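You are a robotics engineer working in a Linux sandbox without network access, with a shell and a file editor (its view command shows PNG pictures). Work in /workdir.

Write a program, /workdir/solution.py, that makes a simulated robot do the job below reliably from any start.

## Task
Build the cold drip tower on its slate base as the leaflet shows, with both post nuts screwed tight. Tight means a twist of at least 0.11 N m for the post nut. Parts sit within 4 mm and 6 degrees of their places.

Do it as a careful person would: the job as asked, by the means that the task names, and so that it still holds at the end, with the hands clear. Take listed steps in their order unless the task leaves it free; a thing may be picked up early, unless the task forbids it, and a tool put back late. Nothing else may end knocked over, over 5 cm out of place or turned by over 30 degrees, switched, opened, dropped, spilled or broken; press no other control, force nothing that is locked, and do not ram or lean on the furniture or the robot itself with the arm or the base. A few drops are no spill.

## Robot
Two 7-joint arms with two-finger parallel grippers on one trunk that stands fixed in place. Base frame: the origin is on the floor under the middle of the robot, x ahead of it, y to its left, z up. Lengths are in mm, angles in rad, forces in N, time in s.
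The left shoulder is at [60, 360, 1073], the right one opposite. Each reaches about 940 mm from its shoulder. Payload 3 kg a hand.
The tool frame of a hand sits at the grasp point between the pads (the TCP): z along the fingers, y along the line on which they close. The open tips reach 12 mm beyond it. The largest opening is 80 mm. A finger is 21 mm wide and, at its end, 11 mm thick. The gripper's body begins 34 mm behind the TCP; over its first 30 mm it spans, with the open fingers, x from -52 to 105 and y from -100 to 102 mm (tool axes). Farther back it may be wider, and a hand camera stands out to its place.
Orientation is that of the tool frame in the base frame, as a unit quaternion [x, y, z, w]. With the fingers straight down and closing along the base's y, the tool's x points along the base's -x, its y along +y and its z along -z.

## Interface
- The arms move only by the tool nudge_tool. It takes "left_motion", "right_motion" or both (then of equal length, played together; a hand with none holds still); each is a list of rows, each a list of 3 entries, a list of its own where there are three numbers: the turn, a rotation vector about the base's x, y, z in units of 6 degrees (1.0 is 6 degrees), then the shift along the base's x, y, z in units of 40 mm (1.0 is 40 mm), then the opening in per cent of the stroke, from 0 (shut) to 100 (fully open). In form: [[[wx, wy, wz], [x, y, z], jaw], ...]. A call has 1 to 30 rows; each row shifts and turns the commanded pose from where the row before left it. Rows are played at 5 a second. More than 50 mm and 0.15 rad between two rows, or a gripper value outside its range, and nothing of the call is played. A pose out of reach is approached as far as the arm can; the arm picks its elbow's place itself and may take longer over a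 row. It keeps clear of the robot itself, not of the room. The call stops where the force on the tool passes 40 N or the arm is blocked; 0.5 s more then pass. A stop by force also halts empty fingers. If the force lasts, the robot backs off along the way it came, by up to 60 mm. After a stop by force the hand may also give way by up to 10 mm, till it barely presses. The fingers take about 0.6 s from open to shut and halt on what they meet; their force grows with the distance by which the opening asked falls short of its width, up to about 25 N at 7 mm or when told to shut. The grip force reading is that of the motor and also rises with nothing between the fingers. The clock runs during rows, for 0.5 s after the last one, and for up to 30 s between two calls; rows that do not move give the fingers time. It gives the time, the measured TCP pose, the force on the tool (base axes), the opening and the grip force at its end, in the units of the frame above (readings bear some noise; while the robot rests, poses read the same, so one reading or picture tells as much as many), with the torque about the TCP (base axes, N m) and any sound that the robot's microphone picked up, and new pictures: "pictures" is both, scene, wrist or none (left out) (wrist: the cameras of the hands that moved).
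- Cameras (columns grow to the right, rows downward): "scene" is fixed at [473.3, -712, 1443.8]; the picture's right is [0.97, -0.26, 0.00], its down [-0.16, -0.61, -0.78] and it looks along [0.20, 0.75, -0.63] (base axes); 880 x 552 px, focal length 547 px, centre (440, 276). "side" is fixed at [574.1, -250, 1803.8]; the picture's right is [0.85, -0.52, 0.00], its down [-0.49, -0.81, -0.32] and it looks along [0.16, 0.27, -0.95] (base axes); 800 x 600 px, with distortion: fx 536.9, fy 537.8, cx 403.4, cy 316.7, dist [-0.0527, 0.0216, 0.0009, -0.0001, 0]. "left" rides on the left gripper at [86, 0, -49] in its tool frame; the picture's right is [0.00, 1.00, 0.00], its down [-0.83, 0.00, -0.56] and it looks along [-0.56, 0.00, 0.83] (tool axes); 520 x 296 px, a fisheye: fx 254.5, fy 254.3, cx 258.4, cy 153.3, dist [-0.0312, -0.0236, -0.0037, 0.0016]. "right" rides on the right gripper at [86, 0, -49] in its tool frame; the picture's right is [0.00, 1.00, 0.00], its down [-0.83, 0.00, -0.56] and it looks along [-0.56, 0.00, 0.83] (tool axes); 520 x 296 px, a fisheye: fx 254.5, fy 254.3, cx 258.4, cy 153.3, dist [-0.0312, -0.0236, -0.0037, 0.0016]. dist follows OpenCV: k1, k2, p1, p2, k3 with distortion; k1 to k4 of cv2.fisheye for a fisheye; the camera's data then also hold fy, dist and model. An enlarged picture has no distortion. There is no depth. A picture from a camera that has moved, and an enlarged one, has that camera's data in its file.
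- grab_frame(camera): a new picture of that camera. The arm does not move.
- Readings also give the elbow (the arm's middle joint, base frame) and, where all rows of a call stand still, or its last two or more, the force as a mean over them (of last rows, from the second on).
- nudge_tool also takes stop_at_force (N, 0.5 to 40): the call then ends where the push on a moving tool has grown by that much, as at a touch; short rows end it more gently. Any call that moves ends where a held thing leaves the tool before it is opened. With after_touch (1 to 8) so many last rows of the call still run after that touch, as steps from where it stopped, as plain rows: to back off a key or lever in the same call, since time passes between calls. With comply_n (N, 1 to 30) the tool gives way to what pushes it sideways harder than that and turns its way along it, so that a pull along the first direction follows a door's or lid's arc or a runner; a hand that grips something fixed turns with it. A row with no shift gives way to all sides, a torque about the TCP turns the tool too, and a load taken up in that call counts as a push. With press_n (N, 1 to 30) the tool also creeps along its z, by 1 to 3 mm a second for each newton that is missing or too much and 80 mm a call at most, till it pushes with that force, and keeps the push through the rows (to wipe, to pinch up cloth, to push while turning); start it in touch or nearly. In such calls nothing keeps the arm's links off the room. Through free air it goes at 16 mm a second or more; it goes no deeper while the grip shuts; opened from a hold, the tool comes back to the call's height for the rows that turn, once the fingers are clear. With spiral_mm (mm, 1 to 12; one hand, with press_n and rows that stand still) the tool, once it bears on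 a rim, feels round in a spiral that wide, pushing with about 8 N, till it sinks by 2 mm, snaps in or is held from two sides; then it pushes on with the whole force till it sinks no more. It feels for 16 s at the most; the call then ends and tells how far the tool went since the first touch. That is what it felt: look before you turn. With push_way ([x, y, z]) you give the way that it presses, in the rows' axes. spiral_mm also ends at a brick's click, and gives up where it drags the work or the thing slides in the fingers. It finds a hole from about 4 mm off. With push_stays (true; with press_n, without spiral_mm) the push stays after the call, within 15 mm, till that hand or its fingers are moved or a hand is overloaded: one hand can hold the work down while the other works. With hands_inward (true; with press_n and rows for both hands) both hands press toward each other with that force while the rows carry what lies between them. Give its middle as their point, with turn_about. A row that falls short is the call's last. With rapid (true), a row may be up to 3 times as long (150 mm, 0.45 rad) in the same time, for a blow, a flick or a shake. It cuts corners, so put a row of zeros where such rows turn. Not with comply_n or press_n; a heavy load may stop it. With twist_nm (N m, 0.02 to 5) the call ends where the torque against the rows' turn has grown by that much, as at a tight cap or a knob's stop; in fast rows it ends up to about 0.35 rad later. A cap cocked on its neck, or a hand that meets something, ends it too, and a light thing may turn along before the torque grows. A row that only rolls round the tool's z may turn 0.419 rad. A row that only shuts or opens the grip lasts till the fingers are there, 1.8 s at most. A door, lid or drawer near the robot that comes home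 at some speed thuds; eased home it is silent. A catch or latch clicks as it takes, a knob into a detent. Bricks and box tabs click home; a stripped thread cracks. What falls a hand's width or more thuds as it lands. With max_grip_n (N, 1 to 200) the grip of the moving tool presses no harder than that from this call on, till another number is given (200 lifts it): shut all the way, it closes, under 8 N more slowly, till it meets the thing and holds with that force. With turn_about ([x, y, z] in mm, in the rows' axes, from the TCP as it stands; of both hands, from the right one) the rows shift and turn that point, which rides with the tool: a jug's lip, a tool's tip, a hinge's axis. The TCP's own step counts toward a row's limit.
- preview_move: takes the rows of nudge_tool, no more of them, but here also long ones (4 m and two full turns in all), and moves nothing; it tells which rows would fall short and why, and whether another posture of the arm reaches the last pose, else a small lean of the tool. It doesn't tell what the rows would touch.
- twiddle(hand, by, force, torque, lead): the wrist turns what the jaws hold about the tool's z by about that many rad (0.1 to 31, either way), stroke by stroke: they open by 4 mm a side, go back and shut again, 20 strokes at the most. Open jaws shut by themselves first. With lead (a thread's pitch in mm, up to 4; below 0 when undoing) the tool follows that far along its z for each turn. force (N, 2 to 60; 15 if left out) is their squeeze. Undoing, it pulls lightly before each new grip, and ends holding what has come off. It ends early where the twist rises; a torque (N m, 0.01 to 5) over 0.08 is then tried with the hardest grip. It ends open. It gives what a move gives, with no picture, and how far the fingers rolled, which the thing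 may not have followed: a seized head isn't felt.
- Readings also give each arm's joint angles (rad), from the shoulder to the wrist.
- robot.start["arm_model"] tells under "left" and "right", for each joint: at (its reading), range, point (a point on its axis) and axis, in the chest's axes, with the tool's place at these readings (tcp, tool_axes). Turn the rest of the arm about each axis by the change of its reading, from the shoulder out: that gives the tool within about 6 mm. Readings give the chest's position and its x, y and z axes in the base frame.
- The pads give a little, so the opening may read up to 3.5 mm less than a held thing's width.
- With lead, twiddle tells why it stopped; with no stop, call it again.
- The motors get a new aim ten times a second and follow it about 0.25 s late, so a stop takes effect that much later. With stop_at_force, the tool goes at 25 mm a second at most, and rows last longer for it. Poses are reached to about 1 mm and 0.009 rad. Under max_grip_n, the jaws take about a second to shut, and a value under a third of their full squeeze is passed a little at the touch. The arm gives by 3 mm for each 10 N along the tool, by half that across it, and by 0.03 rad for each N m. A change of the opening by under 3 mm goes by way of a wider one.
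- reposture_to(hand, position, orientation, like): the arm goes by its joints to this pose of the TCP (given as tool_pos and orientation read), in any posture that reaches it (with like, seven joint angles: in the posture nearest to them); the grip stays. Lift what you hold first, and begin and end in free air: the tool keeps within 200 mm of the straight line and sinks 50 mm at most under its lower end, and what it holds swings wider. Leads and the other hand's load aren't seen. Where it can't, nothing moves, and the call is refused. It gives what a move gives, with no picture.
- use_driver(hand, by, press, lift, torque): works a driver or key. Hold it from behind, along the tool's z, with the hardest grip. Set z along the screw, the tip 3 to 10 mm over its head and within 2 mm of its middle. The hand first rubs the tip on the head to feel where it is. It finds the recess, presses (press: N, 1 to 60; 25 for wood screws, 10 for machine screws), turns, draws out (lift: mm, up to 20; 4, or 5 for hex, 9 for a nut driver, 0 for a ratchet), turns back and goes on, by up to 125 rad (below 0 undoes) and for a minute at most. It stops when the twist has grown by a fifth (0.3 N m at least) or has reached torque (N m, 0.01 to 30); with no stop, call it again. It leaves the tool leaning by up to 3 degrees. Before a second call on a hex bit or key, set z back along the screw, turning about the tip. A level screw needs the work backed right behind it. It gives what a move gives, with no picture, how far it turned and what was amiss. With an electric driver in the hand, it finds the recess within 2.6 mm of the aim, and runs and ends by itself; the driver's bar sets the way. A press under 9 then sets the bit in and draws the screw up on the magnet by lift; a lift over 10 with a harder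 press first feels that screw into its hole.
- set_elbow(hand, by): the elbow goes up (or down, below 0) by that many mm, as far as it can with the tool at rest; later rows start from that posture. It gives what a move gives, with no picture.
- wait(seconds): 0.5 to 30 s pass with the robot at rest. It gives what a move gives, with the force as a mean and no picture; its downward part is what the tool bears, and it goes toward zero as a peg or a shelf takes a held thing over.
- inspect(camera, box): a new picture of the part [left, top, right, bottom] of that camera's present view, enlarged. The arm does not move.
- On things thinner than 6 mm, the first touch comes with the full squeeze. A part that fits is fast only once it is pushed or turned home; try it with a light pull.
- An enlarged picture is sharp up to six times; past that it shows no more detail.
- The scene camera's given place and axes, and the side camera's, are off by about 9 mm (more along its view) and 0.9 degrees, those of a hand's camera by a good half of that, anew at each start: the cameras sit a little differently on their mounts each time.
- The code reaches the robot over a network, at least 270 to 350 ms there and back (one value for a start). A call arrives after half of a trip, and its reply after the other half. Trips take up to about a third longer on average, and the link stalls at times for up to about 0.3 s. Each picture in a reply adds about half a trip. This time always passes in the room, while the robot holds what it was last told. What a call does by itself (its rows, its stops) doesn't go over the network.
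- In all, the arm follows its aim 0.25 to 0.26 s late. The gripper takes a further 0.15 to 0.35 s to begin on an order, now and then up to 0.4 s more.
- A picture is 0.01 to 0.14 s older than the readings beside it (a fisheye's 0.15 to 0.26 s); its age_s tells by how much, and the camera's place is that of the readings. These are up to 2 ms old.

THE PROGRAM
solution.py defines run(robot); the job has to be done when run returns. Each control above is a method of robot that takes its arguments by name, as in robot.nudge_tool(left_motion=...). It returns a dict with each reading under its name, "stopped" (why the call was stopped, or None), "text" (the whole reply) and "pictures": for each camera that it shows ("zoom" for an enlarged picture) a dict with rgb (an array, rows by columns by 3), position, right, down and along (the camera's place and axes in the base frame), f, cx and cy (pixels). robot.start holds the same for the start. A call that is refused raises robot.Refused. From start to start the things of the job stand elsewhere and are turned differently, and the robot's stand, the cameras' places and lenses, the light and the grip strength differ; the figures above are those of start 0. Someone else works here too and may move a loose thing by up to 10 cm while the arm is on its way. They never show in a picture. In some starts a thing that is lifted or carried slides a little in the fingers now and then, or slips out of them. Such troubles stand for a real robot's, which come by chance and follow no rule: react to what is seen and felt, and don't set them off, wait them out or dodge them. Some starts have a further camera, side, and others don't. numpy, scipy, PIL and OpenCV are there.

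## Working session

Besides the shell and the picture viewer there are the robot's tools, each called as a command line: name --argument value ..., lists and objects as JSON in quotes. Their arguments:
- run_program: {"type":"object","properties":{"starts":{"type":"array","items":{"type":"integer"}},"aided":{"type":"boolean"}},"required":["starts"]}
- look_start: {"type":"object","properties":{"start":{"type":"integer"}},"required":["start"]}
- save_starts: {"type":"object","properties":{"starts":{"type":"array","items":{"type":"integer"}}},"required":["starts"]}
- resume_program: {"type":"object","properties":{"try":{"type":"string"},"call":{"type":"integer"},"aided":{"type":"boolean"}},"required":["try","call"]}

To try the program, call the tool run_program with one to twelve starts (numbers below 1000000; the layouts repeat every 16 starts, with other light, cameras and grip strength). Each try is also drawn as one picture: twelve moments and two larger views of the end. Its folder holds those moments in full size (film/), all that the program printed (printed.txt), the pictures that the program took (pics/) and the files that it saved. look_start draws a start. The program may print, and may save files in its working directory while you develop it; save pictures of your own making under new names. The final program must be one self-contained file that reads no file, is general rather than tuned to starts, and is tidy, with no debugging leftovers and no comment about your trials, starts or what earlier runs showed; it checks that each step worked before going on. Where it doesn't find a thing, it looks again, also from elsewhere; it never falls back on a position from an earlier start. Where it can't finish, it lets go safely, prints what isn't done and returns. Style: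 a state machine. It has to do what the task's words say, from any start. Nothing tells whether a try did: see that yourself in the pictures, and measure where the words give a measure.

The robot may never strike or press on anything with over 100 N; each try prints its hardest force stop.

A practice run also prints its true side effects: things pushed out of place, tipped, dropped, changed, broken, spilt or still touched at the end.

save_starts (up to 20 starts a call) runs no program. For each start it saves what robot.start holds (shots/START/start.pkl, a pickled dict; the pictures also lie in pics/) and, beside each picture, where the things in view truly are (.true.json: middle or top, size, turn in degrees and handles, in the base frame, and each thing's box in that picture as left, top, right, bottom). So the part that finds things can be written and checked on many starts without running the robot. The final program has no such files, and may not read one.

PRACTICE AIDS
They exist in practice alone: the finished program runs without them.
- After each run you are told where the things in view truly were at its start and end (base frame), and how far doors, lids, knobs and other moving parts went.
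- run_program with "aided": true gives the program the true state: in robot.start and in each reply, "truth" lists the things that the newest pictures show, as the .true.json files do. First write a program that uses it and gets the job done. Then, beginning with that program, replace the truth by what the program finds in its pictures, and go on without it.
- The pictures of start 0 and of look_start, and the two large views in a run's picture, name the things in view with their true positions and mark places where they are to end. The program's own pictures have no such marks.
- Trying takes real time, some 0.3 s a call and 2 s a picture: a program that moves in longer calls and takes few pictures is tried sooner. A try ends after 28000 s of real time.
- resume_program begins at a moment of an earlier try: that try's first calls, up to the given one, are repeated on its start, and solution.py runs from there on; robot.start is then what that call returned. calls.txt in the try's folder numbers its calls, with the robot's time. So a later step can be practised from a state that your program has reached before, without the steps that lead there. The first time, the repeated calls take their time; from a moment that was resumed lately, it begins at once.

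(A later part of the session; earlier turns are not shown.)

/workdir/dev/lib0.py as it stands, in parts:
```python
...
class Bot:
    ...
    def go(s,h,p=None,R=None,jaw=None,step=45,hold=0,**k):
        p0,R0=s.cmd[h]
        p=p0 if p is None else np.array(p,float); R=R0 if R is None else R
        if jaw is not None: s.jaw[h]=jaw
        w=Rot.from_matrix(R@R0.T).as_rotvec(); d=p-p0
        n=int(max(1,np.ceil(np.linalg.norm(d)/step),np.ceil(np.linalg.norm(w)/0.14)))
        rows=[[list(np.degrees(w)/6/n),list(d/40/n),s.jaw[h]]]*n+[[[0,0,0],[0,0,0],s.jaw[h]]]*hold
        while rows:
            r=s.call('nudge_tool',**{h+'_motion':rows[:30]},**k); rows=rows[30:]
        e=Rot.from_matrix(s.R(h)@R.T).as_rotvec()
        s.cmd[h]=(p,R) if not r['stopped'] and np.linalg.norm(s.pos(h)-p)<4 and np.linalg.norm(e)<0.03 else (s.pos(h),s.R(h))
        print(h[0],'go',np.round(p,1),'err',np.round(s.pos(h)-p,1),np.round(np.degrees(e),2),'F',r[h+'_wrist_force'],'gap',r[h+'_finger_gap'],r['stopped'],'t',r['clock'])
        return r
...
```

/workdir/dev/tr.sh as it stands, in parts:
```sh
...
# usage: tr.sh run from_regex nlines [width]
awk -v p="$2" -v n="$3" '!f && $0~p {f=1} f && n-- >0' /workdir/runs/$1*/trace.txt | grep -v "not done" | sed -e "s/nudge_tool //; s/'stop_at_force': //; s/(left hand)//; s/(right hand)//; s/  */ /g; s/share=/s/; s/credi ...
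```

```bash
cd /workdir; sed -n 344,495p runs/022_start16/trace.txt | sed -e "s/nudge_tool //; s/'stop_at_force': //; s/(left hand)//; s/(right hand)//; s/  */ /g; s/share=/s/; s/credit=/c/; s/stopped in row/STOP/" | cut -c1-260
```

```text
approach nut #308 t=807.6 cpu=152 right cost=9 step=11 from=[ 890.8 -344.5 758.6] tilt=-22
 v103 nut s0.81 c0.74 d=[ 0.6 0.4 -0.1] at=[ 891.4 -344.1 748.6] lean=[0.1 0. ]
 #313 {6} p=[886.6, -346.3, 770.6] F=[0.1, -0.6, -0.1] M=[0.01, -0.04, 0.0] gap=47.4 
grasp nut #313 t=825.8 cpu=153
 v104 nut s0.61 c0.46 d=[-0.3 -0. 0.4] at=[ 891.1 -344.2 749. ] lean=[0.1 0. ]
 #315 {6} p=[891.1, -345.4, 767.8] F=[0.5, -0.5, -0.9] M=[-0.01, -0.01, -0.01] gap=47.4 
lift nut #316 t=829.9 cpu=153
 #317 {15} p=[890.6, -345.5, 801.9] F=[-0.6, -0.7, 0.2] M=[-0.02, -0.01, -0.02] gap=25.8 
 v105 nut s0.73 c0.59 d=[ 0.3 -0.3 0.3] at=[ 891.5 -344.7 783.7] lean=[-0.2 0.1]
 v105 nut s0.55 c0.44 d=[1.2 0.3 0. ] at=[ 892.8 -344.5 783.4] lean=[-0.4 -0. ]
carry nut #318 t=832.1 cpu=153
align nut #320 t=843.8 cpu=154
 v106 nut s0.81 c0.70 d=[-0.6 -0.6 0.2] at=[ 663.5 82.5 1072.6] lean=[-0.2 -0.5]
 v106 nut s0.81 c0.70 d=[ 0.7 0.6 -0. ] at=[ 664.2 83.1 1072.4] lean=[-0.2 -0.5]
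 v106 pale post s0.82 c0.57 d=[-0.1 1.3 0. ] at=[666.5 85.7 906.7] lean=[0. 0.]
 #322 {5} p=[665.9, 83.5, 1079.4] F=[0.9, -0.1, -0.9] M=[-0.01, 0.01, 0.03] gap=25.8 
 v107 nut s0.81 c0.68 d=[-0.8 -0.7 0.3] at=[ 666.5 84.1 1061.3] lean=[-0.2 0. ]
 v107 nut s0.71 c0.59 d=[0.7 0.6 0. ] at=[ 667.2 84.7 1061.1] lean=[-0. 0.1]
 v107 pale post s0.94 c0.50 d=[0.3 0.6 0. ] at=[666.8 85.9 906.7] lean=[0. 0.]
 #324 {5} p=[664.9, 83.5, 1070.5] F=[0.3, 0.3, -2.0] M=[-0.01, 0.0, 0.02] gap=25.8 
insert nut #324 t=849.4 cpu=155 short=9.82 tool=[ 41.9 0. -21.6]
 #325 {3.5} p=[665.0, 83.8, 1062.5] F=[0.2, 0.2, 0.2] M=[0.02, 0.02, 0.01] gap=25.8 
release nut #325 t=851.4 cpu=155 short=1.82 tool=[ 41.9 0. -21.6]
 #327 {8} p=[665.2, 83.9, 1060.1] F=[-0.1, 0.0, 0.0] M=[0.0, 0.05, -0.01] gap=34.8 
 #328 {8} p=[665.3, 83.7, 1060.1] F=[-0.3, -0.5, 0.4] M=[0.0, -0.01, 0.02] gap=34.8 
verify nut #330 t=859.8 cpu=155
 TRUTH [('le post', [665, 84, 977], -90, 0), ('r shelf', [665, 11, 1029], -90, 0), ('preader', [666, 10, 970], -9, 0), ('ost nut', [665, 84, 1051], 84, 0)]
 v108 nut s0.81 c0.61 d=[ 0.3 0.2 -0.2] at=[ 666.8 85.6 1042. ] lean=[-0.2 -0. ]
 v108 nut s0.79 c0.60 d=[ 0. -0.1 0. ] at=[ 666.5 85.3 1042.2] lean=[0. 0.]
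choose nut #332 t=859.8 cpu=155
approach nut #332 t=859.8 cpu=155 left cost=6 step=11 from=[ 666.5 85.3 1052.1] tilt=0
 v109 nut s0.80 c0.69 d=[ 0. -1.4 -0.1] at=[ 666.5 83.9 1042.1] lean=[ 0. -0.]
 #337 {6} p=[665.3, 85.9, 1059.7] F=[-0.1, -0.2, 0.1] M=[0.01, -0.02, 0.0] gap=47.5 
screw nut #337 t=877.7 cpu=156 short=7.42 tool=[-45.9 -0.1 -0. ]
 TRUTH [('le post', [665, 84, 977], -90, 0), ('r shelf', [665, 11, 1029], -90, 0), ('preader', [666, 10, 970], -9, 0), ('ost nut', [665, 84, 1051], 84, 0)]
 #339 {20} p=[665.3, 84.0, 1053.9] F=[-0.1, 0.1, 0.6] M=[0.02, -0.02, -0.02] gap=38.5 
 #342 {'press_n': 7.0, 'twist_nm': 0.1} p=[666.2, 83.4, 1052.0] F=[-1.1, 0.0, 6.7] M=[-0.04, 0.13, 0.0] gap=25.8 Q [-0.307, 0.553, 0.923, 1.585, -0.468, 1.236, -3.142] ypr=[139.7 -0.4 -0. ]
screw nut #342 t=887.8 cpu=156 short=7.42 tool=[-220.3 -0.4 -0. ]
 TRUTH [('le post', [666, 84, 977], -97, 0), ('r shelf', [666, 10, 1029], -91, 0), ('preader', [666, 10, 970], -9, 0), ('ost nut', [666, 83, 1050], 152, 0)]
 #344 {20} p=[666.0, 83.9, 1052.9] F=[-0.6, 0.5, 0.1] M=[-0.01, 0.0, 0.01] gap=37.7 Q [-0.305, 0.555, 0.923, 1.58, -0.463, 1.246, -3.142] ypr=[139.9 -0.1 -0.4]
 #347 {'press_n': 7.0, 'twist_nm': 0.1} p=[665.6, 83.6, 1052.3] F=[-0.1, -0.6, 7.9] M=[-0.01, 0.05, 0.0] gap=26.0 Q [-0.244, 0.513, 0.833, 1.588, -0.4, 1.218, -3.197] ypr=[138.8 -0.1 -0.1]
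screw nut #347 t=899.0 cpu=156 short=7.42 tool=[-221.2 -0.1 -0.1]
 TRUTH [('le post', [665, 84, 977], -102, 0), ('r shelf', [665, 11, 1029], -90, 0), ('preader', [665, 10, 970], -9, 0), ('ost nut', [665, 84, 1049], -134, 0)]
 #349 {20} p=[665.4, 84.1, 1053.3] F=[0.4, 0.1, -0.8] M=[-0.01, 0.01, 0.01] gap=38.1 Q [-0.246, 0.511, 0.833, 1.588, -0.396, 1.222, -3.203] ypr=[138.6 -0. -0.3]
 #352 {'press_n': 7.0, 'twist_nm': 0.1} p=[665.5, 84.1, 1052.0] F=[-0.7, -0.3, 6.8] M=[-0.14, 0.12, 0.0] gap=25.4 Q [-0.202, 0.489, 0.77, 1.595, -0.354, 1.203, -3.211] ypr=[139.4 0.1 0.1]
screw nut #352 t=910.4 cpu=156 short=7.42 tool=[-220.6 0.1 0.1]
 TRUTH [('le post', [666, 84, 977], -107, 0), ('r shelf', [666, 11, 1029], -90, 0), ('preader', [666, 10, 970], -9, 0), ('ost nut', [666, 84, 1048], -62, 0)]
 #354 {20} p=[665.7, 84.0, 1052.6] F=[-0.5, -0.2, 0.7] M=[0.02, 0.02, -0.01] gap=38.0 Q [-0.195, 0.489, 0.766, 1.59, -0.36, 1.211, -3.203] ypr=[139.8 -0.2 -0.2]
 #357 {'press_n': 7.0, 'twist_nm': 0.1} p=[666.1, 83.9, 1051.9] F=[0.1, 0.8, 7.2] M=[0.04, 0.01, 0.0] gap=26.0 Q [-0.169, 0.478, 0.728, 1.593, -0.332, 1.201, -3.217] ypr=[139.9 0.1 0. ]
screw nut #357 t=922.0 cpu=156 short=7.42 tool=[-220.1 0.1 0. ]
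 TRUTH [('le post', [666, 84, 977], -112, 0), ('r shelf', [666, 10, 1029], -91, 0), ('preader', [666, 10, 970], -9, 0), ('ost nut', [666, 84, 1047], 11, 0)]
 #359 {20} p=[665.8, 84.3, 1052.9] F=[0.4, -0.2, 0.1] M=[-0.01, 0.03, 0.01] gap=37.9 Q [-0.171, 0.475, 0.73, 1.593, -0.332, 1.203, -3.217] ypr=[139.9 0.1 -0.1]
 #362 {'press_n': 7.0, 'twist_nm': 0.1} p=[665.4, 83.6, 1051.1] F=[0.1, 0.8, 7.2] M=[0.02, 0.02, 0.01] gap=25.4 Q [-0.148, 0.469, 0.702, 1.595, -0.321, 1.196, -3.215] ypr=[140.3 -0.1 -0.1]
screw nut #362 t=933.5 cpu=156 short=7.42 tool=[-219.7 -0.1 -0.1]
 TRUTH [('le post', [666, 84, 977], -119, 0), ('r shelf', [665, 10, 1029], -90, 0), ('preader', [666, 10, 970], -10, 0), ('ost nut', [666, 83, 1046], 82, 0)]
 #364 {20} p=[666.0, 84.4, 1052.8] F=[-0.8, -0.2, -0.3] M=[0.04, -0.01, -0.01] gap=37.5 Q [-0.15, 0.468, 0.702, 1.593, -0.321, 1.199, -3.217] ypr=[140.3 -0.1 -0.1]
 #367 {'press_n': 7.0, 'twist_nm': 0.1} p=[665.7, 84.4, 1052.1] F=[-0.5, 0.2, 6.2] M=[0.0, 0.07, -0.02] gap=25.0 Q [-0.14, 0.461, 0.686, 1.6, -0.307, 1.189, -3.218] ypr=[140.7 0. 0.3]
screw nut #367 t=945.0 cpu=156 short=7.42 tool=[-219.3 0. 0.3]
 TRUTH [('le post', [666, 84, 977], -123, 0), ('r shelf', [666, 11, 1029], -91, 0), ('preader', [666, 10, 970], -10, 0), ('ost nut', [666, 84, 1045], 153, 0)]
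 #369 {20} p=[666.1, 84.2, 1053.5] F=[-0.4, -0.4, -0.8] M=[0.01, 0.03, 0.01] gap=38.5 Q [-0.133, 0.466, 0.682, 1.587, -0.311, 1.208, -3.213] ypr=[140.8 0. -0.4]
 #372 {'press_n': 7.0, 'twist_nm': 0.1} p=[665.9, 83.9, 1051.9] F=[-0.7, -0.1, 6.0] M=[-0.11, -0.08, -0.01] gap=25.5 Q [-0.126, 0.464, 0.674, 1.59, -0.305, 1.201, -3.218] ypr=[140.7 -0. -0.3]
screw nut #372 t=956.3 cpu=156 short=7.42 tool=[-219.3 -0. -0.3]
 TRUTH [('le post', [666, 84, 977], -128, 0), ('r shelf', [666, 11, 1029], -91, 0), ('preader', [666, 10, 970], -10, 0), ('ost nut', [667, 84, 1044], -136, 0)]
 #374 {20} p=[666.0, 84.4, 1053.7] F=[-1.2, 0.5, 0.2] M=[0.0, 0.03, -0.01] gap=38.0 Q [-0.127, 0.463, 0.674, 1.587, -0.304, 1.206, -3.222] ypr=[140.7 -0. -0.3]
 #377 {'press_n': 7.0, 'twist_nm': 0.1} p=[666.5, 84.1, 1053.0] F=[0.4, 0.5, 7.1] M=[0.04, 0.04, 0.0] gap=24.7 
 #378 {'press_n': 7.0, 'twist_nm': 0.1} p=[666.2, 83.8, 1052.8] F=[-0.7, -0.7, 7.1] M=[-0.11, 0.14, 0.0] gap=24.7 
 #379 {'press_n': 7.0, 'twist_nm': 0.1} p=[665.9, 84.7, 1052.9] F=[0.1, -0.8, 0.1] M=[0.0, -0.03, 0.06] gap=24.7 STOP 29 : TORQUE
tighten nut #379 t=985.1 cpu=156
 TRUTH [('le post', [665, 84, 977], -143, 1), ('r shelf', [654, 12, 1030], -100, 1), ('preader', [665, 9, 970], -10, 0), ('ost nut', [666, 85, 1044], 25, 1)]
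 #381 {} p=[666.1, 84.8, 1053.1] F=[0.6, 0.9, 0.0] M=[0.02, -0.01, 0.04] gap=24.7 
 #382 {} p=[666.1, 84.8, 1053.2] F=[1.0, 0.4, 0.3] M=[-0.01, -0.04, 0.06] gap=24.7 
 #383 {} p=[666.2, 84.8, 1053.2] F=[0.9, 0.4, 1.3] M=[0.0, 0.0, 0.09] gap=24.7 
 #384 {} p=[666.3, 84.7, 1053.3] F=[-0.1, -0.1, -0.2] M=[-0.01, -0.05, 0.08] gap=24.7 
 #385 {} p=[666.0, 84.6, 1053.3] F=[1.2, 0.9, 2.0] M=[-0.04, -0.05, 0.11] gap=24.7 
 #386 {} p=[665.5, 84.7, 1053.2] F=[0.8, -0.3, 0.4] M=[-0.07, -0.11, 0.13] gap=24.7 
 #387 {} p=[665.7, 84.7, 1053.1] F=[-0.3, 0.5, 2.4] M=[-0.06, -0.06, 0.13] gap=24.8 
 #388 {} p=[665.8, 84.8, 1053.1] F=[-0.1, 0.5, 0.0] M=[-0.03, -0.03, 0.13] gap=24.8 
 #389 {} p=[665.1, 85.1, 1053.1] F=[1.0, -0.2, 0.8] M=[-0.01, -0.11, 0.17] gap=24.8 
 #390 {} p=[665.4, 85.1, 1053.3] F=[0.5, -0.2, 0.4] M=[-0.06, -0.09, 0.18] gap=24.8 
 #391 {} p=[665.4, 85.1, 1053.2] F=[1.1, -0.7, -0.6] M=[-0.06, -0.11, 0.17] gap=24.8 
 #392 {} p=[666.1, 84.9, 1053.3] F=[1.0, 0.6, 0.5] M=[-0.05, -0.11, 0.2] gap=24.8 
 #393 {} p=[666.2, 84.7, 1053.3] F=[1.5, 0.3, -1.0] M=[-0.05, -0.1, 0.13] gap=24.8 
 #394 {} p=[665.7, 84.7, 1053.3] F=[0.7, 0.0, 1.5] M=[-0.01, -0.15, 0.2] gap=24.8 
 #395 {} p=[665.6, 84.8, 1053.2] F=[1.3, 1.3, 2.4] M=[-0.12, -0.09, 0.17] gap=24.8 
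 #396 {} p=[666.0, 84.6, 1053.3] F=[-0.2, 0.3, 1.8] M=[-0.06, -0.07, 0.17] gap=24.8 
 #397 {} p=[665.7, 84.4, 1053.3] F=[1.0, 0.1, 1.8] M=[-0.09, -0.14, 0.2] gap=24.8 
 #398 {} p=[665.6, 84.4, 1053.2] F=[1.2, 0.6, 2.8] M=[-0.08, -0.09, 0.22] gap=24.8 
 #399 {} p=[665.6, 84.4, 1053.2] F=[1.4, 0.4, 2.1] M=[-0.13, -0.05, 0.16] gap=24.8 
 #400 {} p=[666.4, 85.1, 1053.4] F=[0.8, 0.2, 2.9] M=[-0.09, -0.11, 0.19] gap=24.8 
 #401 {} p=[666.3, 85.2, 1053.3] F=[0.5, 0.2, 2.7] M=[-0.15, -0.08, 0.17] gap=24.8 
 #402 {} p=[666.3, 85.0, 1053.5] F=[1.4, -0.1, 3.1] M=[-0.26, -0.08, 0.18] gap=24.8 
 #403 {} p=[666.3, 85.0, 1053.5] F=[0.3, 0.6, 3.1] M=[-0.18, -0.08, 0.2] gap=24.8 
 #404 {} p=[666.3, 85.1, 1053.5] F=[1.2, 0.6, 3.8] M=[-0.2, -0.08, 0.2] gap=24.8 
 #405 {} p=[665.1, 85.1, 1053.0] F=[0.6, 0.7, 2.8] M=[-0.11, 0.0, 0.11] gap=24.8 
 #406 {} p=[665.8, 84.7, 1053.2] F=[-0.6, 1.6, 3.5] M=[-0.06, 0.05, 0.06] gap=24.8 
 #407 {} p=[665.1, 84.5, 1053.1] F=[0.1, 0.5, 0.5] M=[-0.01, 0.0, 0.02] gap=24.8 
release nut #407 t=1016.5 cpu=156 short=7.42 tool=[-153.4 0.1 0.1]
 #409 {8} p=[666.0, 84.7, 1049.4] F=[-0.5, 0.3, -0.3] M=[0.05, 0.02, 0.04] gap=34.6 
 #410 {8} p=[665.9, 84.8, 1049.4] F=[0.5, -0.8, -0.3] M=[-0.01, -0.01, 0.02] gap=34.6 
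verify nut #412 t=1025.2 cpu=156
 TRUTH [('le post', [666, 85, 977], -146, 1), ('r shelf', [652, 13, 1030], -101, 1), ('preader', [664, 10, 970], -11, 0), ('ost nut', [666, 86, 1044], 8, 1)]
 v110 nut s0.77 c0.21 d=[-0.4 0.4 0.2] at=[ 666. 85.7 1035. ] lean=[-0.2 0.6]
 v110 nut s0.81 c0.22 d=[-0.7 0.5 0. ] at=[ 665.8 85.8 1034.7] lean=[0. 0.]
choose nut #415 t=1025.2 cpu=157
approach nut #415 t=1025.2 cpu=157 left cost=13 step=12 from=[870.4 404.4 750.6] tilt=-22
 v111 nut s0.81 c0.65 d=[ 0.7 -1.3 0. ] at=[871.2 403.1 740.7] lean=[ 0. -0.1]
 #420 {6} p=[863.6, 414.4, 765.0] F=[0.8, 0.5, -1.1] M=[0.01, 0.0, 0.02] gap=46.6 
grasp nut #420 t=1042.5 cpu=158
 v112 nut s0.66 c0.45 d=[-0.3 0.4 0.6] at=[870.9 403.5 741.3] lean=[ 0.1 -0.2]
 #422 {6} p=[866.3, 410.4, 759.2] F=[-1.0, 0.6, 0.3] M=[-0.02, 0.03, -0.01] gap=46.6 
lift nut #423 t=1046.5 cpu=158
 #424 {15} p=[866.3, 410.8, 794.5] F=[-0.4, 0.3, 0.1] M=[-0.03, 0.01, 0.01] gap=25.4 
 v113 nut s0.73 c0.45 d=[-0.2 0.3 -0. ] at=[870.6 403.5 776.2] lean=[ 0.1 -0.2]
 v113 nut s0.72 c0.45 d=[-0. 0.1 -0. ] at=[870.6 403.5 776.2] lean=[ 0.1 -0.2]
carry nut #425 t=1048.7 cpu=158
align nut #427 t=1060.3 cpu=159
 v114 nut s0.84 c0.71 d=[ 0.1 -0.3 -0. ] at=[ 663.9 -61. 1074.8] lean=[-0.3 -0.1]
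 v114 nut s0.84 c0.71 d=[-0. 0.1 -0. ] at=[ 663.9 -60.9 1074.8] lean=[-0.3 -0.1]
 v114 pale post s0.35 c0.23 d=[-1.1 -0.8 0. ] at=[665.2 -64. 906.7] lean=[0. 0.]
 #429 {5} p=[661.4, -56.9, 1079.5] F=[0.3, -0.2, -0.3] M=[0.01, -0.01, 0.02] gap=25.4 
 v115 nut s0.81 c0.71 d=[-0. 0. 0.] at=[ 665.9 -64.2 1061.1] lean=[-0.2 0.2]
 v115 nut s0.80 c0.70 d=[ 0. -0.1 0. ] at=[ 665.9 -64.3 1061. ] lean=[-0.2 0.2]
 v115 pale post s0.39 c0.22 d=[-1.3 -1.1 0. ] at=[665. -64.4 906.7] lean=[0. 0.]
 #431 {5} p=[662.4, -55.9, 1070.2] F=[-0.1, -0.1, -0.2] M=[0.0, -0.05, 0.0] gap=25.4 
insert nut #431 t=1066.5 cpu=160 short=9.46 tool=[-61.6 -0.6 -21.7]
 #432 {3.5} p=[662.3, -55.8, 1063.1] F=[-0.1, -0.1, 0.0] M=[0.01, -0.02, 0.05] gap=25.4 
release nut #432 t=1068.4 cpu=160 short=2.36 tool=[-61.6 -0.6 -21.7]
 #434 {8} p=[662.3, -55.8, 1059.6] F=[-0.4, -0.1, 0.3] M=[0.01, 0.0, 0.02] gap=35.1 
 #435 {8} p=[662.1, -55.9, 1059.9] F=[-0.4, -0.1, 0.4] M=[-0.02, 0.02, 0.02] gap=35.1 
verify nut #437 t=1077.5 cpu=160
 TRUTH [('le post', [650, -61, 978], -88, 12), ('r shelf', [653, 13, 1030], -101, 1), ('preader', [665, 10, 970], -11, 0), ('ost nut', [666, -62, 1047], 98, 1)]
 v116 nut s0.82 c0.65 d=[ 0.6 0.3 -4.8] at=[ 666.8 -63. 1037.4] lean=[-0.2 0.7]
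PRINT verify: the nut is not seen in its place
recover nut #439 t=1077.5 cpu=161
withdraw nut #439 t=1077.5 cpu=161
 #441 {15} p=[645.6, -22.3, 1152.7] F=[0.0, 0.0, 0.2] M=[0.01, -0.02, -0.05] gap=47.3 
recheck nut #441 t=1082.6 cpu=161
 v117 nut s0.80 c0.72 d=[ 0.5 1.6 -4.5] at=[ 666.7 -61.7 1037.8] lean=[-0.3 0.9]
 examine nut [ 666.2 -63.3 1052.1] v118 -> [ 666.7 -61.5 1047.6] 1 0.8 0.72
choose nut #446 t=1098.3 cpu=163
approach nut #446 t=1098.3 cpu=163 right cost=6 step=12 from=[ 666.7 -61.5 1047.6] tilt=0
 v119 nut s0.79 c0.67 d=[ 0. 0.1 -0.3] at=[ 666.7 -61.6 1037.5] lean=[-0.2 0.9]
 #450 {6} p=[665.0, -64.0, 1057.5] F=[-0.1, 0.1, 0.0] M=[-0.01, -0.01, -0.02] gap=46.9 
screw nut #450 t=1109.5 cpu=163 short=2.76 tool=[41.7 -0.3 -0.5]
 TRUTH [('le post', [650, -61, 978], -88, 12), ('r shelf', [653, 13, 1030], -101, 1), ('preader', [665, 10, 970], -11, 0), ('ost nut', [666, -62, 1047], 98, 1)]
 #452 {20} p=[665.6, -61.6, 1053.2] F=[0.0, 0.0, -0.3] M=[-0.02, -0.04, -0.01] gap=38.2 
 #453 {} p=[665.8, -61.6, 1053.7] F=[0.3, 0.7, 0.1] M=[0.02, -0.04, -0.02] gap=37.9 heard: thud | Q [-0.284, 0.632, 0.979, 1.508, -0.527, 1.306, -3.227] ypr=[-131.8 -0.5 -0.9]
 #454 {} p=[666.1, -61.4, 1053.4] F=[0.2, -0.1, -0.6] M=[0.0, 0.04, -0.03] gap=0.0 Q [-0.283, 0.632, 0.979, 1.508, -0.525, 1.306, -3.224] ypr=[-132.1 -0.6 -0.8]
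PRINT screw: the fingers closed to 0.0 mm on the nut
recover nut #454 t=1116.1 cpu=163
withdraw nut #454 t=1116.1 cpu=163
 #455 {} p=[666.0, -61.1, 1052.9] F=[0.1, 0.5, 0.2] M=[-0.02, 0.01, 0.01] gap=47.2 Q [-0.283, 0.632, 0.979, 1.508, -0.525, 1.306, -3.224] ypr=[-132.1 -0.6 -0.8]
```

```bash
cd /workdir; f() { sed -n $2p runs/022_start$1/trace.txt | sed -e "s/nudge_tool //; s/'stop_at_force': //; s/(left hand)//; s/(right hand)//; s/  */ /g; s/share=/s/; s/credit=/c/; s/stopped in row/STOP/; s/Q \[.*//" | cut -c1-230; }; f 18 480,545; echo; f 18 575,582; echo; cat runs/022_start18/printed.txt | tail -30 | cut -c1-200
```

```text
 #475 {} p=[665.5, 33.5, 1052.5] F=[0.0, 0.3, 2.7] M=[-0.01, -0.06, 0.16] gap=25.3 
 #476 {} p=[665.7, 33.4, 1052.7] F=[-0.1, 0.0, 1.0] M=[-0.01, -0.07, 0.16] gap=25.2 
 #477 {} p=[664.9, 33.5, 1052.3] F=[0.3, -0.7, 3.0] M=[0.0, -0.07, 0.15] gap=25.0 
 #478 {} p=[665.4, 33.6, 1052.5] F=[1.3, 0.0, 0.2] M=[-0.07, -0.09, 0.15] gap=24.9 
 #479 {} p=[665.4, 33.5, 1052.8] F=[0.8, -0.5, 2.7] M=[0.0, -0.11, 0.15] gap=24.9 
 #480 {} p=[665.6, 33.3, 1052.8] F=[0.3, -0.9, 3.0] M=[-0.03, -0.09, 0.17] gap=24.9 
 #481 {} p=[665.5, 33.1, 1052.8] F=[0.0, -0.1, 2.5] M=[0.0, -0.02, 0.15] gap=25.3 
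 #482 {} p=[665.7, 33.5, 1052.9] F=[0.3, -0.8, 2.2] M=[0.0, -0.07, 0.21] gap=25.3 
 #483 {} p=[665.7, 33.6, 1052.9] F=[0.2, 0.7, 3.7] M=[-0.02, -0.06, 0.21] gap=25.3 
 #484 {} p=[665.6, 33.6, 1052.9] F=[0.4, 0.2, 3.4] M=[-0.02, -0.05, 0.18] gap=25.3 
 #485 {} p=[666.1, 33.9, 1052.9] F=[0.2, 0.2, 2.7] M=[-0.03, -0.03, 0.22] gap=25.3 
 #486 {} p=[666.1, 34.0, 1052.9] F=[-0.5, -1.2, 3.5] M=[-0.05, -0.03, 0.21] gap=25.3 
 #487 {} p=[665.4, 33.6, 1052.9] F=[0.4, -0.2, 2.9] M=[-0.19, -0.06, 0.1] gap=25.3 
 #488 {} p=[665.3, 33.5, 1052.8] F=[0.1, -0.1, 0.8] M=[-0.06, -0.04, 0.08] gap=25.3 
 #489 {} p=[665.8, 33.5, 1052.8] F=[-1.2, 0.1, 2.0] M=[-0.06, 0.05, -0.02] gap=25.3 
screw nut #489 t=1160.3 cpu=180 short=7.47 tool=[36.3 0.4 0.2]
 TRUTH [('le post', [670, 34, 978], -148, 2), ('r shelf', [649, -36, 1031], -105, 2), ('preader', [664, -41, 971], -176, 0), ('ost nut', [668, 36, 1045], -31, 2)]
 #491 {20} p=[665.4, 33.5, 1052.0] F=[0.0, 0.1, 0.3] M=[-0.01, -0.02, 0.0] gap=38.0 
 #492 {} p=[665.0, 34.1, 1052.1] F=[-0.4, 0.1, -0.4] M=[-0.03, -0.02, 0.0] gap=38.0 heard: thud
 #494 {'press_n': 7.0, 'twist_nm': 0.1} p=[665.9, 34.0, 1052.0] F=[-0.6, 0.3, 0.9] M=[-0.07, 0.02, 0.02] gap=25.0 STOP 7 : TORQUE
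tighten nut #494 t=1168.2 cpu=180
 TRUTH [('le post', [664, 30, 977], -139, 1), ('r shelf', [650, -42, 1030], -101, 1), ('ost nut', [664, 31, 1044], -9, 1)]
 #496 {} p=[665.8, 33.8, 1052.2] F=[0.0, 0.0, 0.4] M=[-0.01, -0.04, 0.04] gap=25.0 
 #497 {} p=[665.9, 33.9, 1052.3] F=[0.5, 1.5, 0.4] M=[0.01, -0.04, 0.13] gap=25.0 
 #498 {} p=[666.1, 34.0, 1052.2] F=[-0.2, -0.1, 1.9] M=[-0.02, -0.08, 0.07] gap=25.0 
 #499 {} p=[666.2, 33.9, 1052.3] F=[0.9, 0.7, 1.1] M=[-0.09, -0.05, 0.13] gap=25.0 
 #500 {} p=[666.1, 33.8, 1052.2] F=[0.3, 0.6, 2.9] M=[-0.05, -0.01, 0.11] gap=25.0 
 #501 {} p=[666.3, 33.9, 1052.1] F=[-0.3, 0.9, 2.8] M=[-0.08, -0.06, 0.16] gap=25.0 
 #502 {} p=[666.4, 33.9, 1052.1] F=[0.7, 1.3, 3.5] M=[-0.05, -0.06, 0.17] gap=25.0 
 #503 {} p=[665.8, 33.6, 1052.1] F=[0.7, 0.2, 0.1] M=[-0.03, -0.11, 0.18] gap=25.0 
 #504 {} p=[665.8, 34.1, 1052.1] F=[0.7, -0.4, 2.6] M=[-0.07, -0.07, 0.23] gap=25.0 
 #505 {} p=[665.8, 34.4, 1052.0] F=[0.9, 1.5, 2.7] M=[-0.09, -0.06, 0.19] gap=25.0 
 #506 {} p=[665.8, 34.4, 1052.0] F=[0.7, 1.0, 3.6] M=[-0.07, -0.02, 0.14] gap=25.0 
 #507 {} p=[666.4, 33.6, 1052.3] F=[0.3, 0.6, 2.0] M=[-0.08, -0.07, 0.17] gap=25.0 
 #508 {} p=[665.4, 33.9, 1052.3] F=[0.3, 0.1, 3.3] M=[-0.06, -0.02, 0.21] gap=25.2 
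 #509 {} p=[665.4, 34.0, 1052.2] F=[0.4, 0.6, 2.9] M=[-0.09, -0.02, 0.21] gap=25.2 
 #510 {} p=[665.4, 34.0, 1052.2] F=[0.3, 0.4, 2.5] M=[-0.03, -0.03, 0.13] gap=25.2 
 #511 {} p=[665.7, 33.8, 1052.3] F=[1.2, 0.4, 2.3] M=[-0.04, -0.04, 0.18] gap=25.2 
 #512 {} p=[665.7, 33.8, 1052.2] F=[1.0, -0.3, 2.1] M=[-0.11, -0.04, 0.14] gap=25.2 
 #513 {} p=[666.1, 33.7, 1052.3] F=[0.9, -0.9, 2.5] M=[0.03, -0.06, 0.21] gap=25.2 
 #514 {} p=[666.0, 33.7, 1052.3] F=[1.0, -0.8, 2.4] M=[-0.04, -0.1, 0.16] gap=25.2 
 #515 {} p=[665.7, 33.9, 1052.4] F=[1.6, -0.2, 2.8] M=[-0.04, -0.07, 0.24] gap=25.2 
 #516 {} p=[665.7, 34.1, 1052.4] F=[0.7, 0.5, 2.4] M=[-0.03, -0.06, 0.2] gap=25.2 
 #517 {} p=[665.7, 34.1, 1052.4] F=[-0.2, 0.3, 2.4] M=[-0.09, -0.06, 0.16] gap=25.2 
 #518 {} p=[666.1, 33.7, 1052.5] F=[0.7, 0.5, 3.8] M=[-0.16, -0.1, 0.21] gap=25.2 
 #519 {} p=[666.1, 33.6, 1052.5] F=[0.9, 0.8, 3.0] M=[-0.04, -0.03, 0.2] gap=25.3 
 #520 {} p=[665.2, 33.0, 1052.4] F=[0.6, 0.0, 2.1] M=[-0.12, -0.05, 0.11] gap=25.3 
 #521 {} p=[665.6, 34.1, 1052.4] F=[0.9, -0.1, 3.3] M=[-0.07, 0.04, 0.06] gap=25.3 
 #522 {} p=[665.3, 34.2, 1052.3] F=[-0.7, 0.8, 4.0] M=[-0.04, 0.07, 0.03] gap=25.3 
screw nut #522 t=1198.1 cpu=180 short=7.47 tool=[40.9 -0.4 -0.2]
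 TRUTH [('le post', [666, 31, 978], -144, 2), ('r shelf', [645, -40, 1030], -104, 2), ('ost nut', [663, 32, 1045], -27, 2)]
 #524 {20} p=[665.6, 33.5, 1052.4] F=[0.4, -0.6, 0.1] M=[0.0, -0.04, -0.01] gap=38.2 
 #527 {'press_n': 7.0, 'twist_nm': 0.1} p=[666.4, 33.1, 1051.8] F=[0.9, -0.2, 0.2] M=[-0.03, -0.01, 0.06] gap=25.4 STOP 3 : TORQUE
tighten nut #527 t=1204.4 cpu=180
 TRUTH [('le post', [666, 31, 977], -144, 1), ('r shelf', [648, -40, 1030], -104, 1), ('ost nut', [666, 32, 1044], -27, 1)]
 #529 {} p=[666.6, 33.3, 1051.8] F=[0.6, -0.2, -0.3] M=[0.03, -0.12, 0.14] gap=25.4 
 #530 {} p=[666.1, 33.2, 1052.1] F=[2.3, -0.1, 1.1] M=[-0.06, -0.18, 0.24] gap=25.5 
 #531 {} p=[666.3, 33.2, 1052.0] F=[0.5, 0.0, 1.9] M=[-0.12, -0.09, 0.19] gap=25.5 
 #532 {} p=[666.2, 33.2, 1052.0] F=[0.5, 0.8, 2.1] M=[-0.1, -0.11, 0.16] gap=25.5 
 #533 {} p=[666.6, 33.0, 1052.1] F=[1.5, 0.8, 2.2] M=[-0.07, -0.18, 0.24] gap=25.5 
 #534 {} p=[666.2, 32.8, 1052.0] F=[-0.1, 0.0, 2.5] M=[-0.08, -0.15, 0.22] gap=25.5 
 #535 {} p=[666.2, 32.8, 1052.0] F=[1.0, 0.6, 2.0] M=[-0.05, -0.12, 0.22] gap=25.5 
 #536 {} p=[665.7, 33.2, 1051.9] F=[0.8, -0.6, 2.9] M=[-0.02, -0.05, 0.13] gap=25.5 
 #537 {} p=[665.6, 33.3, 1051.7] F=[0.3, 1.2, 0.2] M=[-0.02, 0.01, 0.01] gap=25.5 
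release nut #537 t=1214.5 cpu=180 short=7.47 tool=[70.2 -0.3 0.1]
 #539 {8} p=[665.9, 32.8, 1048.3] F=[-0.8, 0.1, 0.3] M=[0.01, 0.0, -0.01] gap=34.6 

 #566 {8} p=[664.8, -114.2, 1059.4] F=[-0.5, 0.7, -0.2] M=[0.01, 0.02, -0.04] gap=34.8 
 #567 {8} p=[665.0, -114.9, 1059.2] F=[-0.2, 0.6, -0.1] M=[0.02, 0.03, 0.0] gap=34.8 
verify nut #569 t=1277.0 cpu=184
 TRUTH [('r shelf', [655, -42, 1030], -97, 1), ('le post', [655, -116, 978], -112, 10), ('ost nut', [665, -115, 1046], 90, 1)]
 v125 nut s0.83 c0.67 d=[-0.1 0. -5.7] at=[ 664.5 -114.7 1036. ] lean=[0. 0.7]
PRINT verify: the nut is not seen in its place
recover nut #572 t=1277.0 cpu=184
withdraw nut #572 t=1277.0 cpu=184

approach: the carafe is not where it was
verify: the nut is not seen in its place
screw: the fingers closed to 0.2 mm on the nut
seek: there is no place to look from
survey: there is no place to look from
survey: there is no place to look from
not done: nut, tank, lid, needle
```

```bash
cd /workdir; for s in 17 19 20 21 22 23; do echo == $s; grep -A1 -E "^(tighten|verify) nut" runs/022_start$s/trace.txt | grep -v "^--" | cut -c1-210 | head -8; done; grep -n -E "TRUTH|^screw|^tighten|TORQUE|heard" runs/021_start9/trace.txt | cut -c1-220 | tail -40
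```

```text
== 17
verify nut #316 t=835.8 cpu=152
    TRUTH [('le post', [665, 134, 977], -90, 0), ('r shelf', [666, 60, 1029], -90, 0), ('preader', [666, 59, 970], -168, 0), ('ost nut', [665, 134, 1051], -73, 0)]
tighten nut #364 t=955.3 cpu=154
    TRUTH [('le post', [665, 135, 977], 149, 1), ('r shelf', [651, 64, 1030], -101, 1), ('preader', [664, 60, 970], -169, 0), ('ost nut', [665, 136, 1044], 159, 1)]
verify nut #388 t=988.9 cpu=154
    TRUTH [('le post', [666, 135, 977], 148, 1), ('r shelf', [653, 63, 1030], -100, 1), ('preader', [665, 60, 970], -169, 0), ('ost nut', [666, 136, 1044], 148, 1)]
verify nut #411 t=1039.9 cpu=157
    TRUTH [('le post', [651, -11, 978], -88, 11), ('r shelf', [653, 63, 1030], -100, 1), ('preader', [665, 60, 970], -169, 0), ('ost nut', [658, -6, 1110], -114, 2)]
== 19
verify nut #327 t=862.7 cpu=153
    TRUTH [('le post', [665, 84, 977], -90, 0), ('r shelf', [665, 10, 1029], -90, 0), ('preader', [665, 11, 970], 34, 0), ('ost nut', [665, 85, 1051], 111, 0)]
tighten nut #375 t=978.8 cpu=155
    TRUTH [('le post', [667, 86, 977], -149, 1), ('r shelf', [652, 15, 1030], -103, 1), ('preader', [662, 12, 970], 31, 0), ('ost nut', [668, 87, 1044], 47, 1)]
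verify nut #402 t=1012.7 cpu=155
    TRUTH [('le post', [666, 85, 977], -147, 1), ('r shelf', [654, 14, 1030], -100, 1), ('preader', [664, 11, 970], 33, 0), ('ost nut', [666, 86, 1044], 36, 1)]
verify nut #424 t=1057.8 cpu=158
    TRUTH [('r shelf', [655, 13, 1030], -100, 1), ('le post', [652, -61, 978], -87, 10), ('preader', [664, 11, 970], 33, 0), ('ost nut', [664, -63, 1046], -133, 1)]
== 20
verify nut #329 t=865.8 cpu=212
    TRUTH [('le post', [665, 84, 977], -90, 0), ('r shelf', [665, 11, 1029], -90, 0), ('preader', [667, 10, 970], -94, 0), ('ost nut', [665, 84, 1051], 78, 0)]
tighten nut #377 t=984.0 cpu=213
    TRUTH [('le post', [665, 85, 977], -148, 1), ('r shelf', [651, 13, 1030], -100, 1), ('preader', [664, 9, 970], -95, 0), ('ost nut', [665, 86, 1044], 14, 1)]
verify nut #407 t=1022.8 cpu=213
    TRUTH [('le post', [666, 85, 977], -149, 1), ('r shelf', [652, 14, 1030], -100, 1), ('preader', [666, 10, 970], -95, 0), ('ost nut', [666, 86, 1044], 3, 1)]
verify nut #430 t=1072.9 cpu=216
    TRUTH [('le post', [651, -61, 978], -86, 12), ('r shelf', [652, 14, 1030], -100, 1), ('preader', [666, 10, 970], -95, 0), ('ost nut', [666, -64, 1047], -11, 1)]
== 21
verify nut #339 t=865.6 cpu=167
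    TRUTH [('le post', [664, 35, 977], -89, 0), ('r shelf', [665, -40, 1029], -90, 0), ('preader', [665, -40, 970], 173, 0), ('ost nut', [664, 35, 1051], -55, 0)]
tighten nut #387 t=981.1 cpu=168
    TRUTH [('le post', [666, 36, 977], -145, 1), ('r shelf', [650, -35, 1030], -103, 1), ('preader', [662, -39, 970], 171, 0), ('ost nut', [666, 37, 1044], -115, 1)]
verify nut #419 t=1019.3 cpu=168
    TRUTH [('le post', [666, 35, 977], -144, 1), ('r shelf', [653, -36, 1030], -100, 1), ('preader', [665, -39, 970], 172, 0), ('ost nut', [666, 36, 1044], -130, 1)]
verify nut #444 t=1073.6 cpu=171
    TRUTH [('r shelf', [653, -37, 1030], -99, 1), ('le post', [651, -112, 978], -88, 11), ('preader', [665, -39, 970], 172, 0), ('ost nut', [664, -116, 1046], 92, 1)]
== 22
verify nut #327 t=826.0 cpu=157
    TRUTH [('le post', [665, -16, 977], -90, 0), ('r shelf', [665, -89, 1029], -90, 0), ('preader', [664, -90, 970], -79, 0), ('ost nut', [665, -16, 1051], -67, 0)]
tighten nut #377 t=954.1 cpu=159
    TRUTH [('le post', [664, -15, 978], -147, 1), ('r shelf', [647, -86, 1030], -103, 1), ('preader', [658, -90, 970], -82, 2), ('ost nut', [664, -15, 1045], -133, 1)]
verify nut #402 t=985.4 cpu=159
    TRUTH [('le post', [660, -14, 978], -142, 4), ('r shelf', [648, -87, 1030], -96, 4), ('preader', [663, -88, 970], -79, 0), ('ost nut', [655, -13, 1044], -138, 4)]
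verify nut #635 t=1574.8 cpu=256
    TRUTH [('ost nut', [911, -348, 758], 171, 0)]
== 23
verify nut #454 t=1245.3 cpu=238
    TRUTH [('le post', [665, 83, 977], -90, 0), ('r shelf', [665, 10, 1029], -90, 0), ('preader', [666, 9, 970], 105, 0), ('ost nut', [665, 83, 1051], -66, 0)]
tighten nut #503 t=1372.0 cpu=240
    TRUTH [('le post', [665, 85, 977], -141, 0), ('r shelf', [661, 12, 1030], -92, 0), ('preader', [665, 10, 970], 105, 0), ('ost nut', [665, 85, 1044], -120, 1)]
verify nut #531 t=1407.5 cpu=240
    TRUTH [('le post', [664, 85, 977], -147, 1), ('r shelf', [653, 13, 1030], -98, 1), ('preader', [665, 9, 970], 105, 0), ('ost nut', [663, 86, 1044], -140, 1)]
276:screw nut #513 t=1294.5 cpu=16 short=7.78 tool=[-219.2   -0.4   -0.6]
277:    TRUTH [('le post', [665, 34, 977], -97, 1), ('r shelf', [665, -40, 1029], -90, 0), ('ost nut', [665, 33, 1050], -132, 1)]
280:screw nut #518 t=1306.2 cpu=16 short=7.78 tool=[-220.2   -0.2   -0.1]
281:    TRUTH [('le post', [667, 34, 977], -102, 1), ('r shelf', [668, -40, 1029], -90, 1), ('ost nut', [668, 34, 1049], -61, 0)]
284:screw nut #523 t=1317.8 cpu=16 short=7.78 tool=[-221.     0.1    0. ]
285:    TRUTH [('le post', [665, 34, 977], -106, 0), ('r shelf', [665, -40, 1029], -90, 0), ('ost nut', [665, 34, 1048], 11, 0)]
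288:screw nut #528 t=1329.3 cpu=16 short=7.78 tool=[-221.5    0.1   -0.1]
289:    TRUTH [('le post', [666, 34, 977], -110, 0), ('r shelf', [666, -39, 1029], -90, 0), ('ost nut', [666, 34, 1047], 83, 0)]
292:screw nut #533 t=1340.7 cpu=16 short=7.78 tool=[-222.2    0.     0.3]
293:    TRUTH [('le post', [666, 34, 977], -116, 0), ('r shelf', [667, -39, 1029], -90, 0), ('ost nut', [667, 34, 1046], 156, 0)]
296:screw nut #538 t=1352.3 cpu=16 short=7.78 tool=[-222.7   -0.3   -0.4]
297:    TRUTH [('le post', [666, 34, 977], -119, 0), ('r shelf', [666, -39, 1029], -90, 0), ('ost nut', [666, 34, 1045], -133, 0)]
300:screw nut #543 t=1363.8 cpu=16 short=7.78 tool=[-222.5    0.2    0.2]
301:    TRUTH [('le post', [665, 34, 977], -126, 0), ('r shelf', [664, -39, 1029], -89, 0), ('ost nut', [664, 34, 1044], -60, 0)]
304:tighten nut #548 t=1374.6 cpu=16
305:    TRUTH [('le post', [666, 34, 977], -136, 1), ('r shelf', [657, -37, 1031], -97, 1), ('ost nut', [667, 36, 1044], 100, 1)]
310:    TRUTH [('le post', [666, 34, 977], -129, 0), ('r shelf', [665, -40, 1029], -90, 0), ('ost nut', [666, 34, 1044], 106, 0)]
338:    TRUTH [('r shelf', [665, -40, 1029], -90, 0), ('le post', [665, -114, 977], -87, 0), ('ost nut', [665, -114, 1051], -81, 0)]
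345:screw nut #582 t=1445.3 cpu=21 short=7.77 tool=[41.9 -0.   0.3]
346:    TRUTH [('r shelf', [665, -40, 1029], -90, 0), ('le post', [665, -114, 977], -87, 0), ('ost nut', [665, -114, 1051], -81, 0)]
349:screw nut #587 t=1455.7 cpu=21 short=7.77 tool=[-75.8  -0.1  -0.2]
350:    TRUTH [('r shelf', [664, -40, 1029], -90, 0), ('le post', [665, -114, 977], -91, 0), ('ost nut', [665, -114, 1050], -15, 0)]
353:screw nut #592 t=1467.1 cpu=21 short=7.77 tool=[-74.8  -0.1   0.3]
354:    TRUTH [('r shelf', [664, -39, 1029], -90, 0), ('le post', [665, -113, 977], -96, 0), ('ost nut', [665, -113, 1049], 54, 0)]
357:screw nut #597 t=1478.5 cpu=21 short=7.77 tool=[-74.7   0.4   0.2]
358:    TRUTH [('r shelf', [665, -40, 1029], -90, 0), ('le post', [665, -113, 977], -97, 0), ('ost nut', [665, -113, 1048], 124, 0)]
361:screw nut #602 t=1490.0 cpu=21 short=7.77 tool=[-75.   -0.4  -0.3]
362:    TRUTH [('r shelf', [664, -40, 1029], -90, 0), ('le post', [665, -113, 977], -101, 0), ('ost nut', [664, -113, 1047], -167, 0)]
365:screw nut #607 t=1501.5 cpu=21 short=7.77 tool=[-74.3   0.3   0.1]
366:    TRUTH [('r shelf', [665, -40, 1029], -90, 0), ('le post', [665, -114, 977], -103, 0), ('ost nut', [665, -114, 1046], -98, 0)]
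369:screw nut #612 t=1512.8 cpu=21 short=7.77 tool=[-74.7  -0.    0.3]
370:    TRUTH [('r shelf', [665, -40, 1029], -90, 0), ('le post', [665, -114, 977], -105, 0), ('ost nut', [665, -114, 1045], -29, 0)]
373:screw nut #617 t=1524.7 cpu=21 short=7.77 tool=[-74.5   0.1  -0.3]
374:    TRUTH [('r shelf', [665, -40, 1029], -90, 0), ('le post', [665, -113, 977], -110, 0), ('ost nut', [665, -114, 1044], 40, 0)]
377:tighten nut #622 t=1534.6 cpu=21
378:    TRUTH [('r shelf', [660, -40, 1030], -86, 1), ('le post', [666, -113, 977], -114, 1), ('ost nut', [665, -113, 1044], -123, 1)]
383:    TRUTH [('r shelf', [665, -39, 1029], -91, 0), ('le post', [665, -113, 977], -119, 0), ('ost nut', [665, -113, 1044], -129, 0)]
411:    TRUTH [('er tank', [665, -39, 1059], -106, 0)]
439:    TRUTH [('ank lid', [665, -40, 1106], 173, 0)]
474:    TRUTH [(' needle', [665, -39, 1080], -122, 0)]
```

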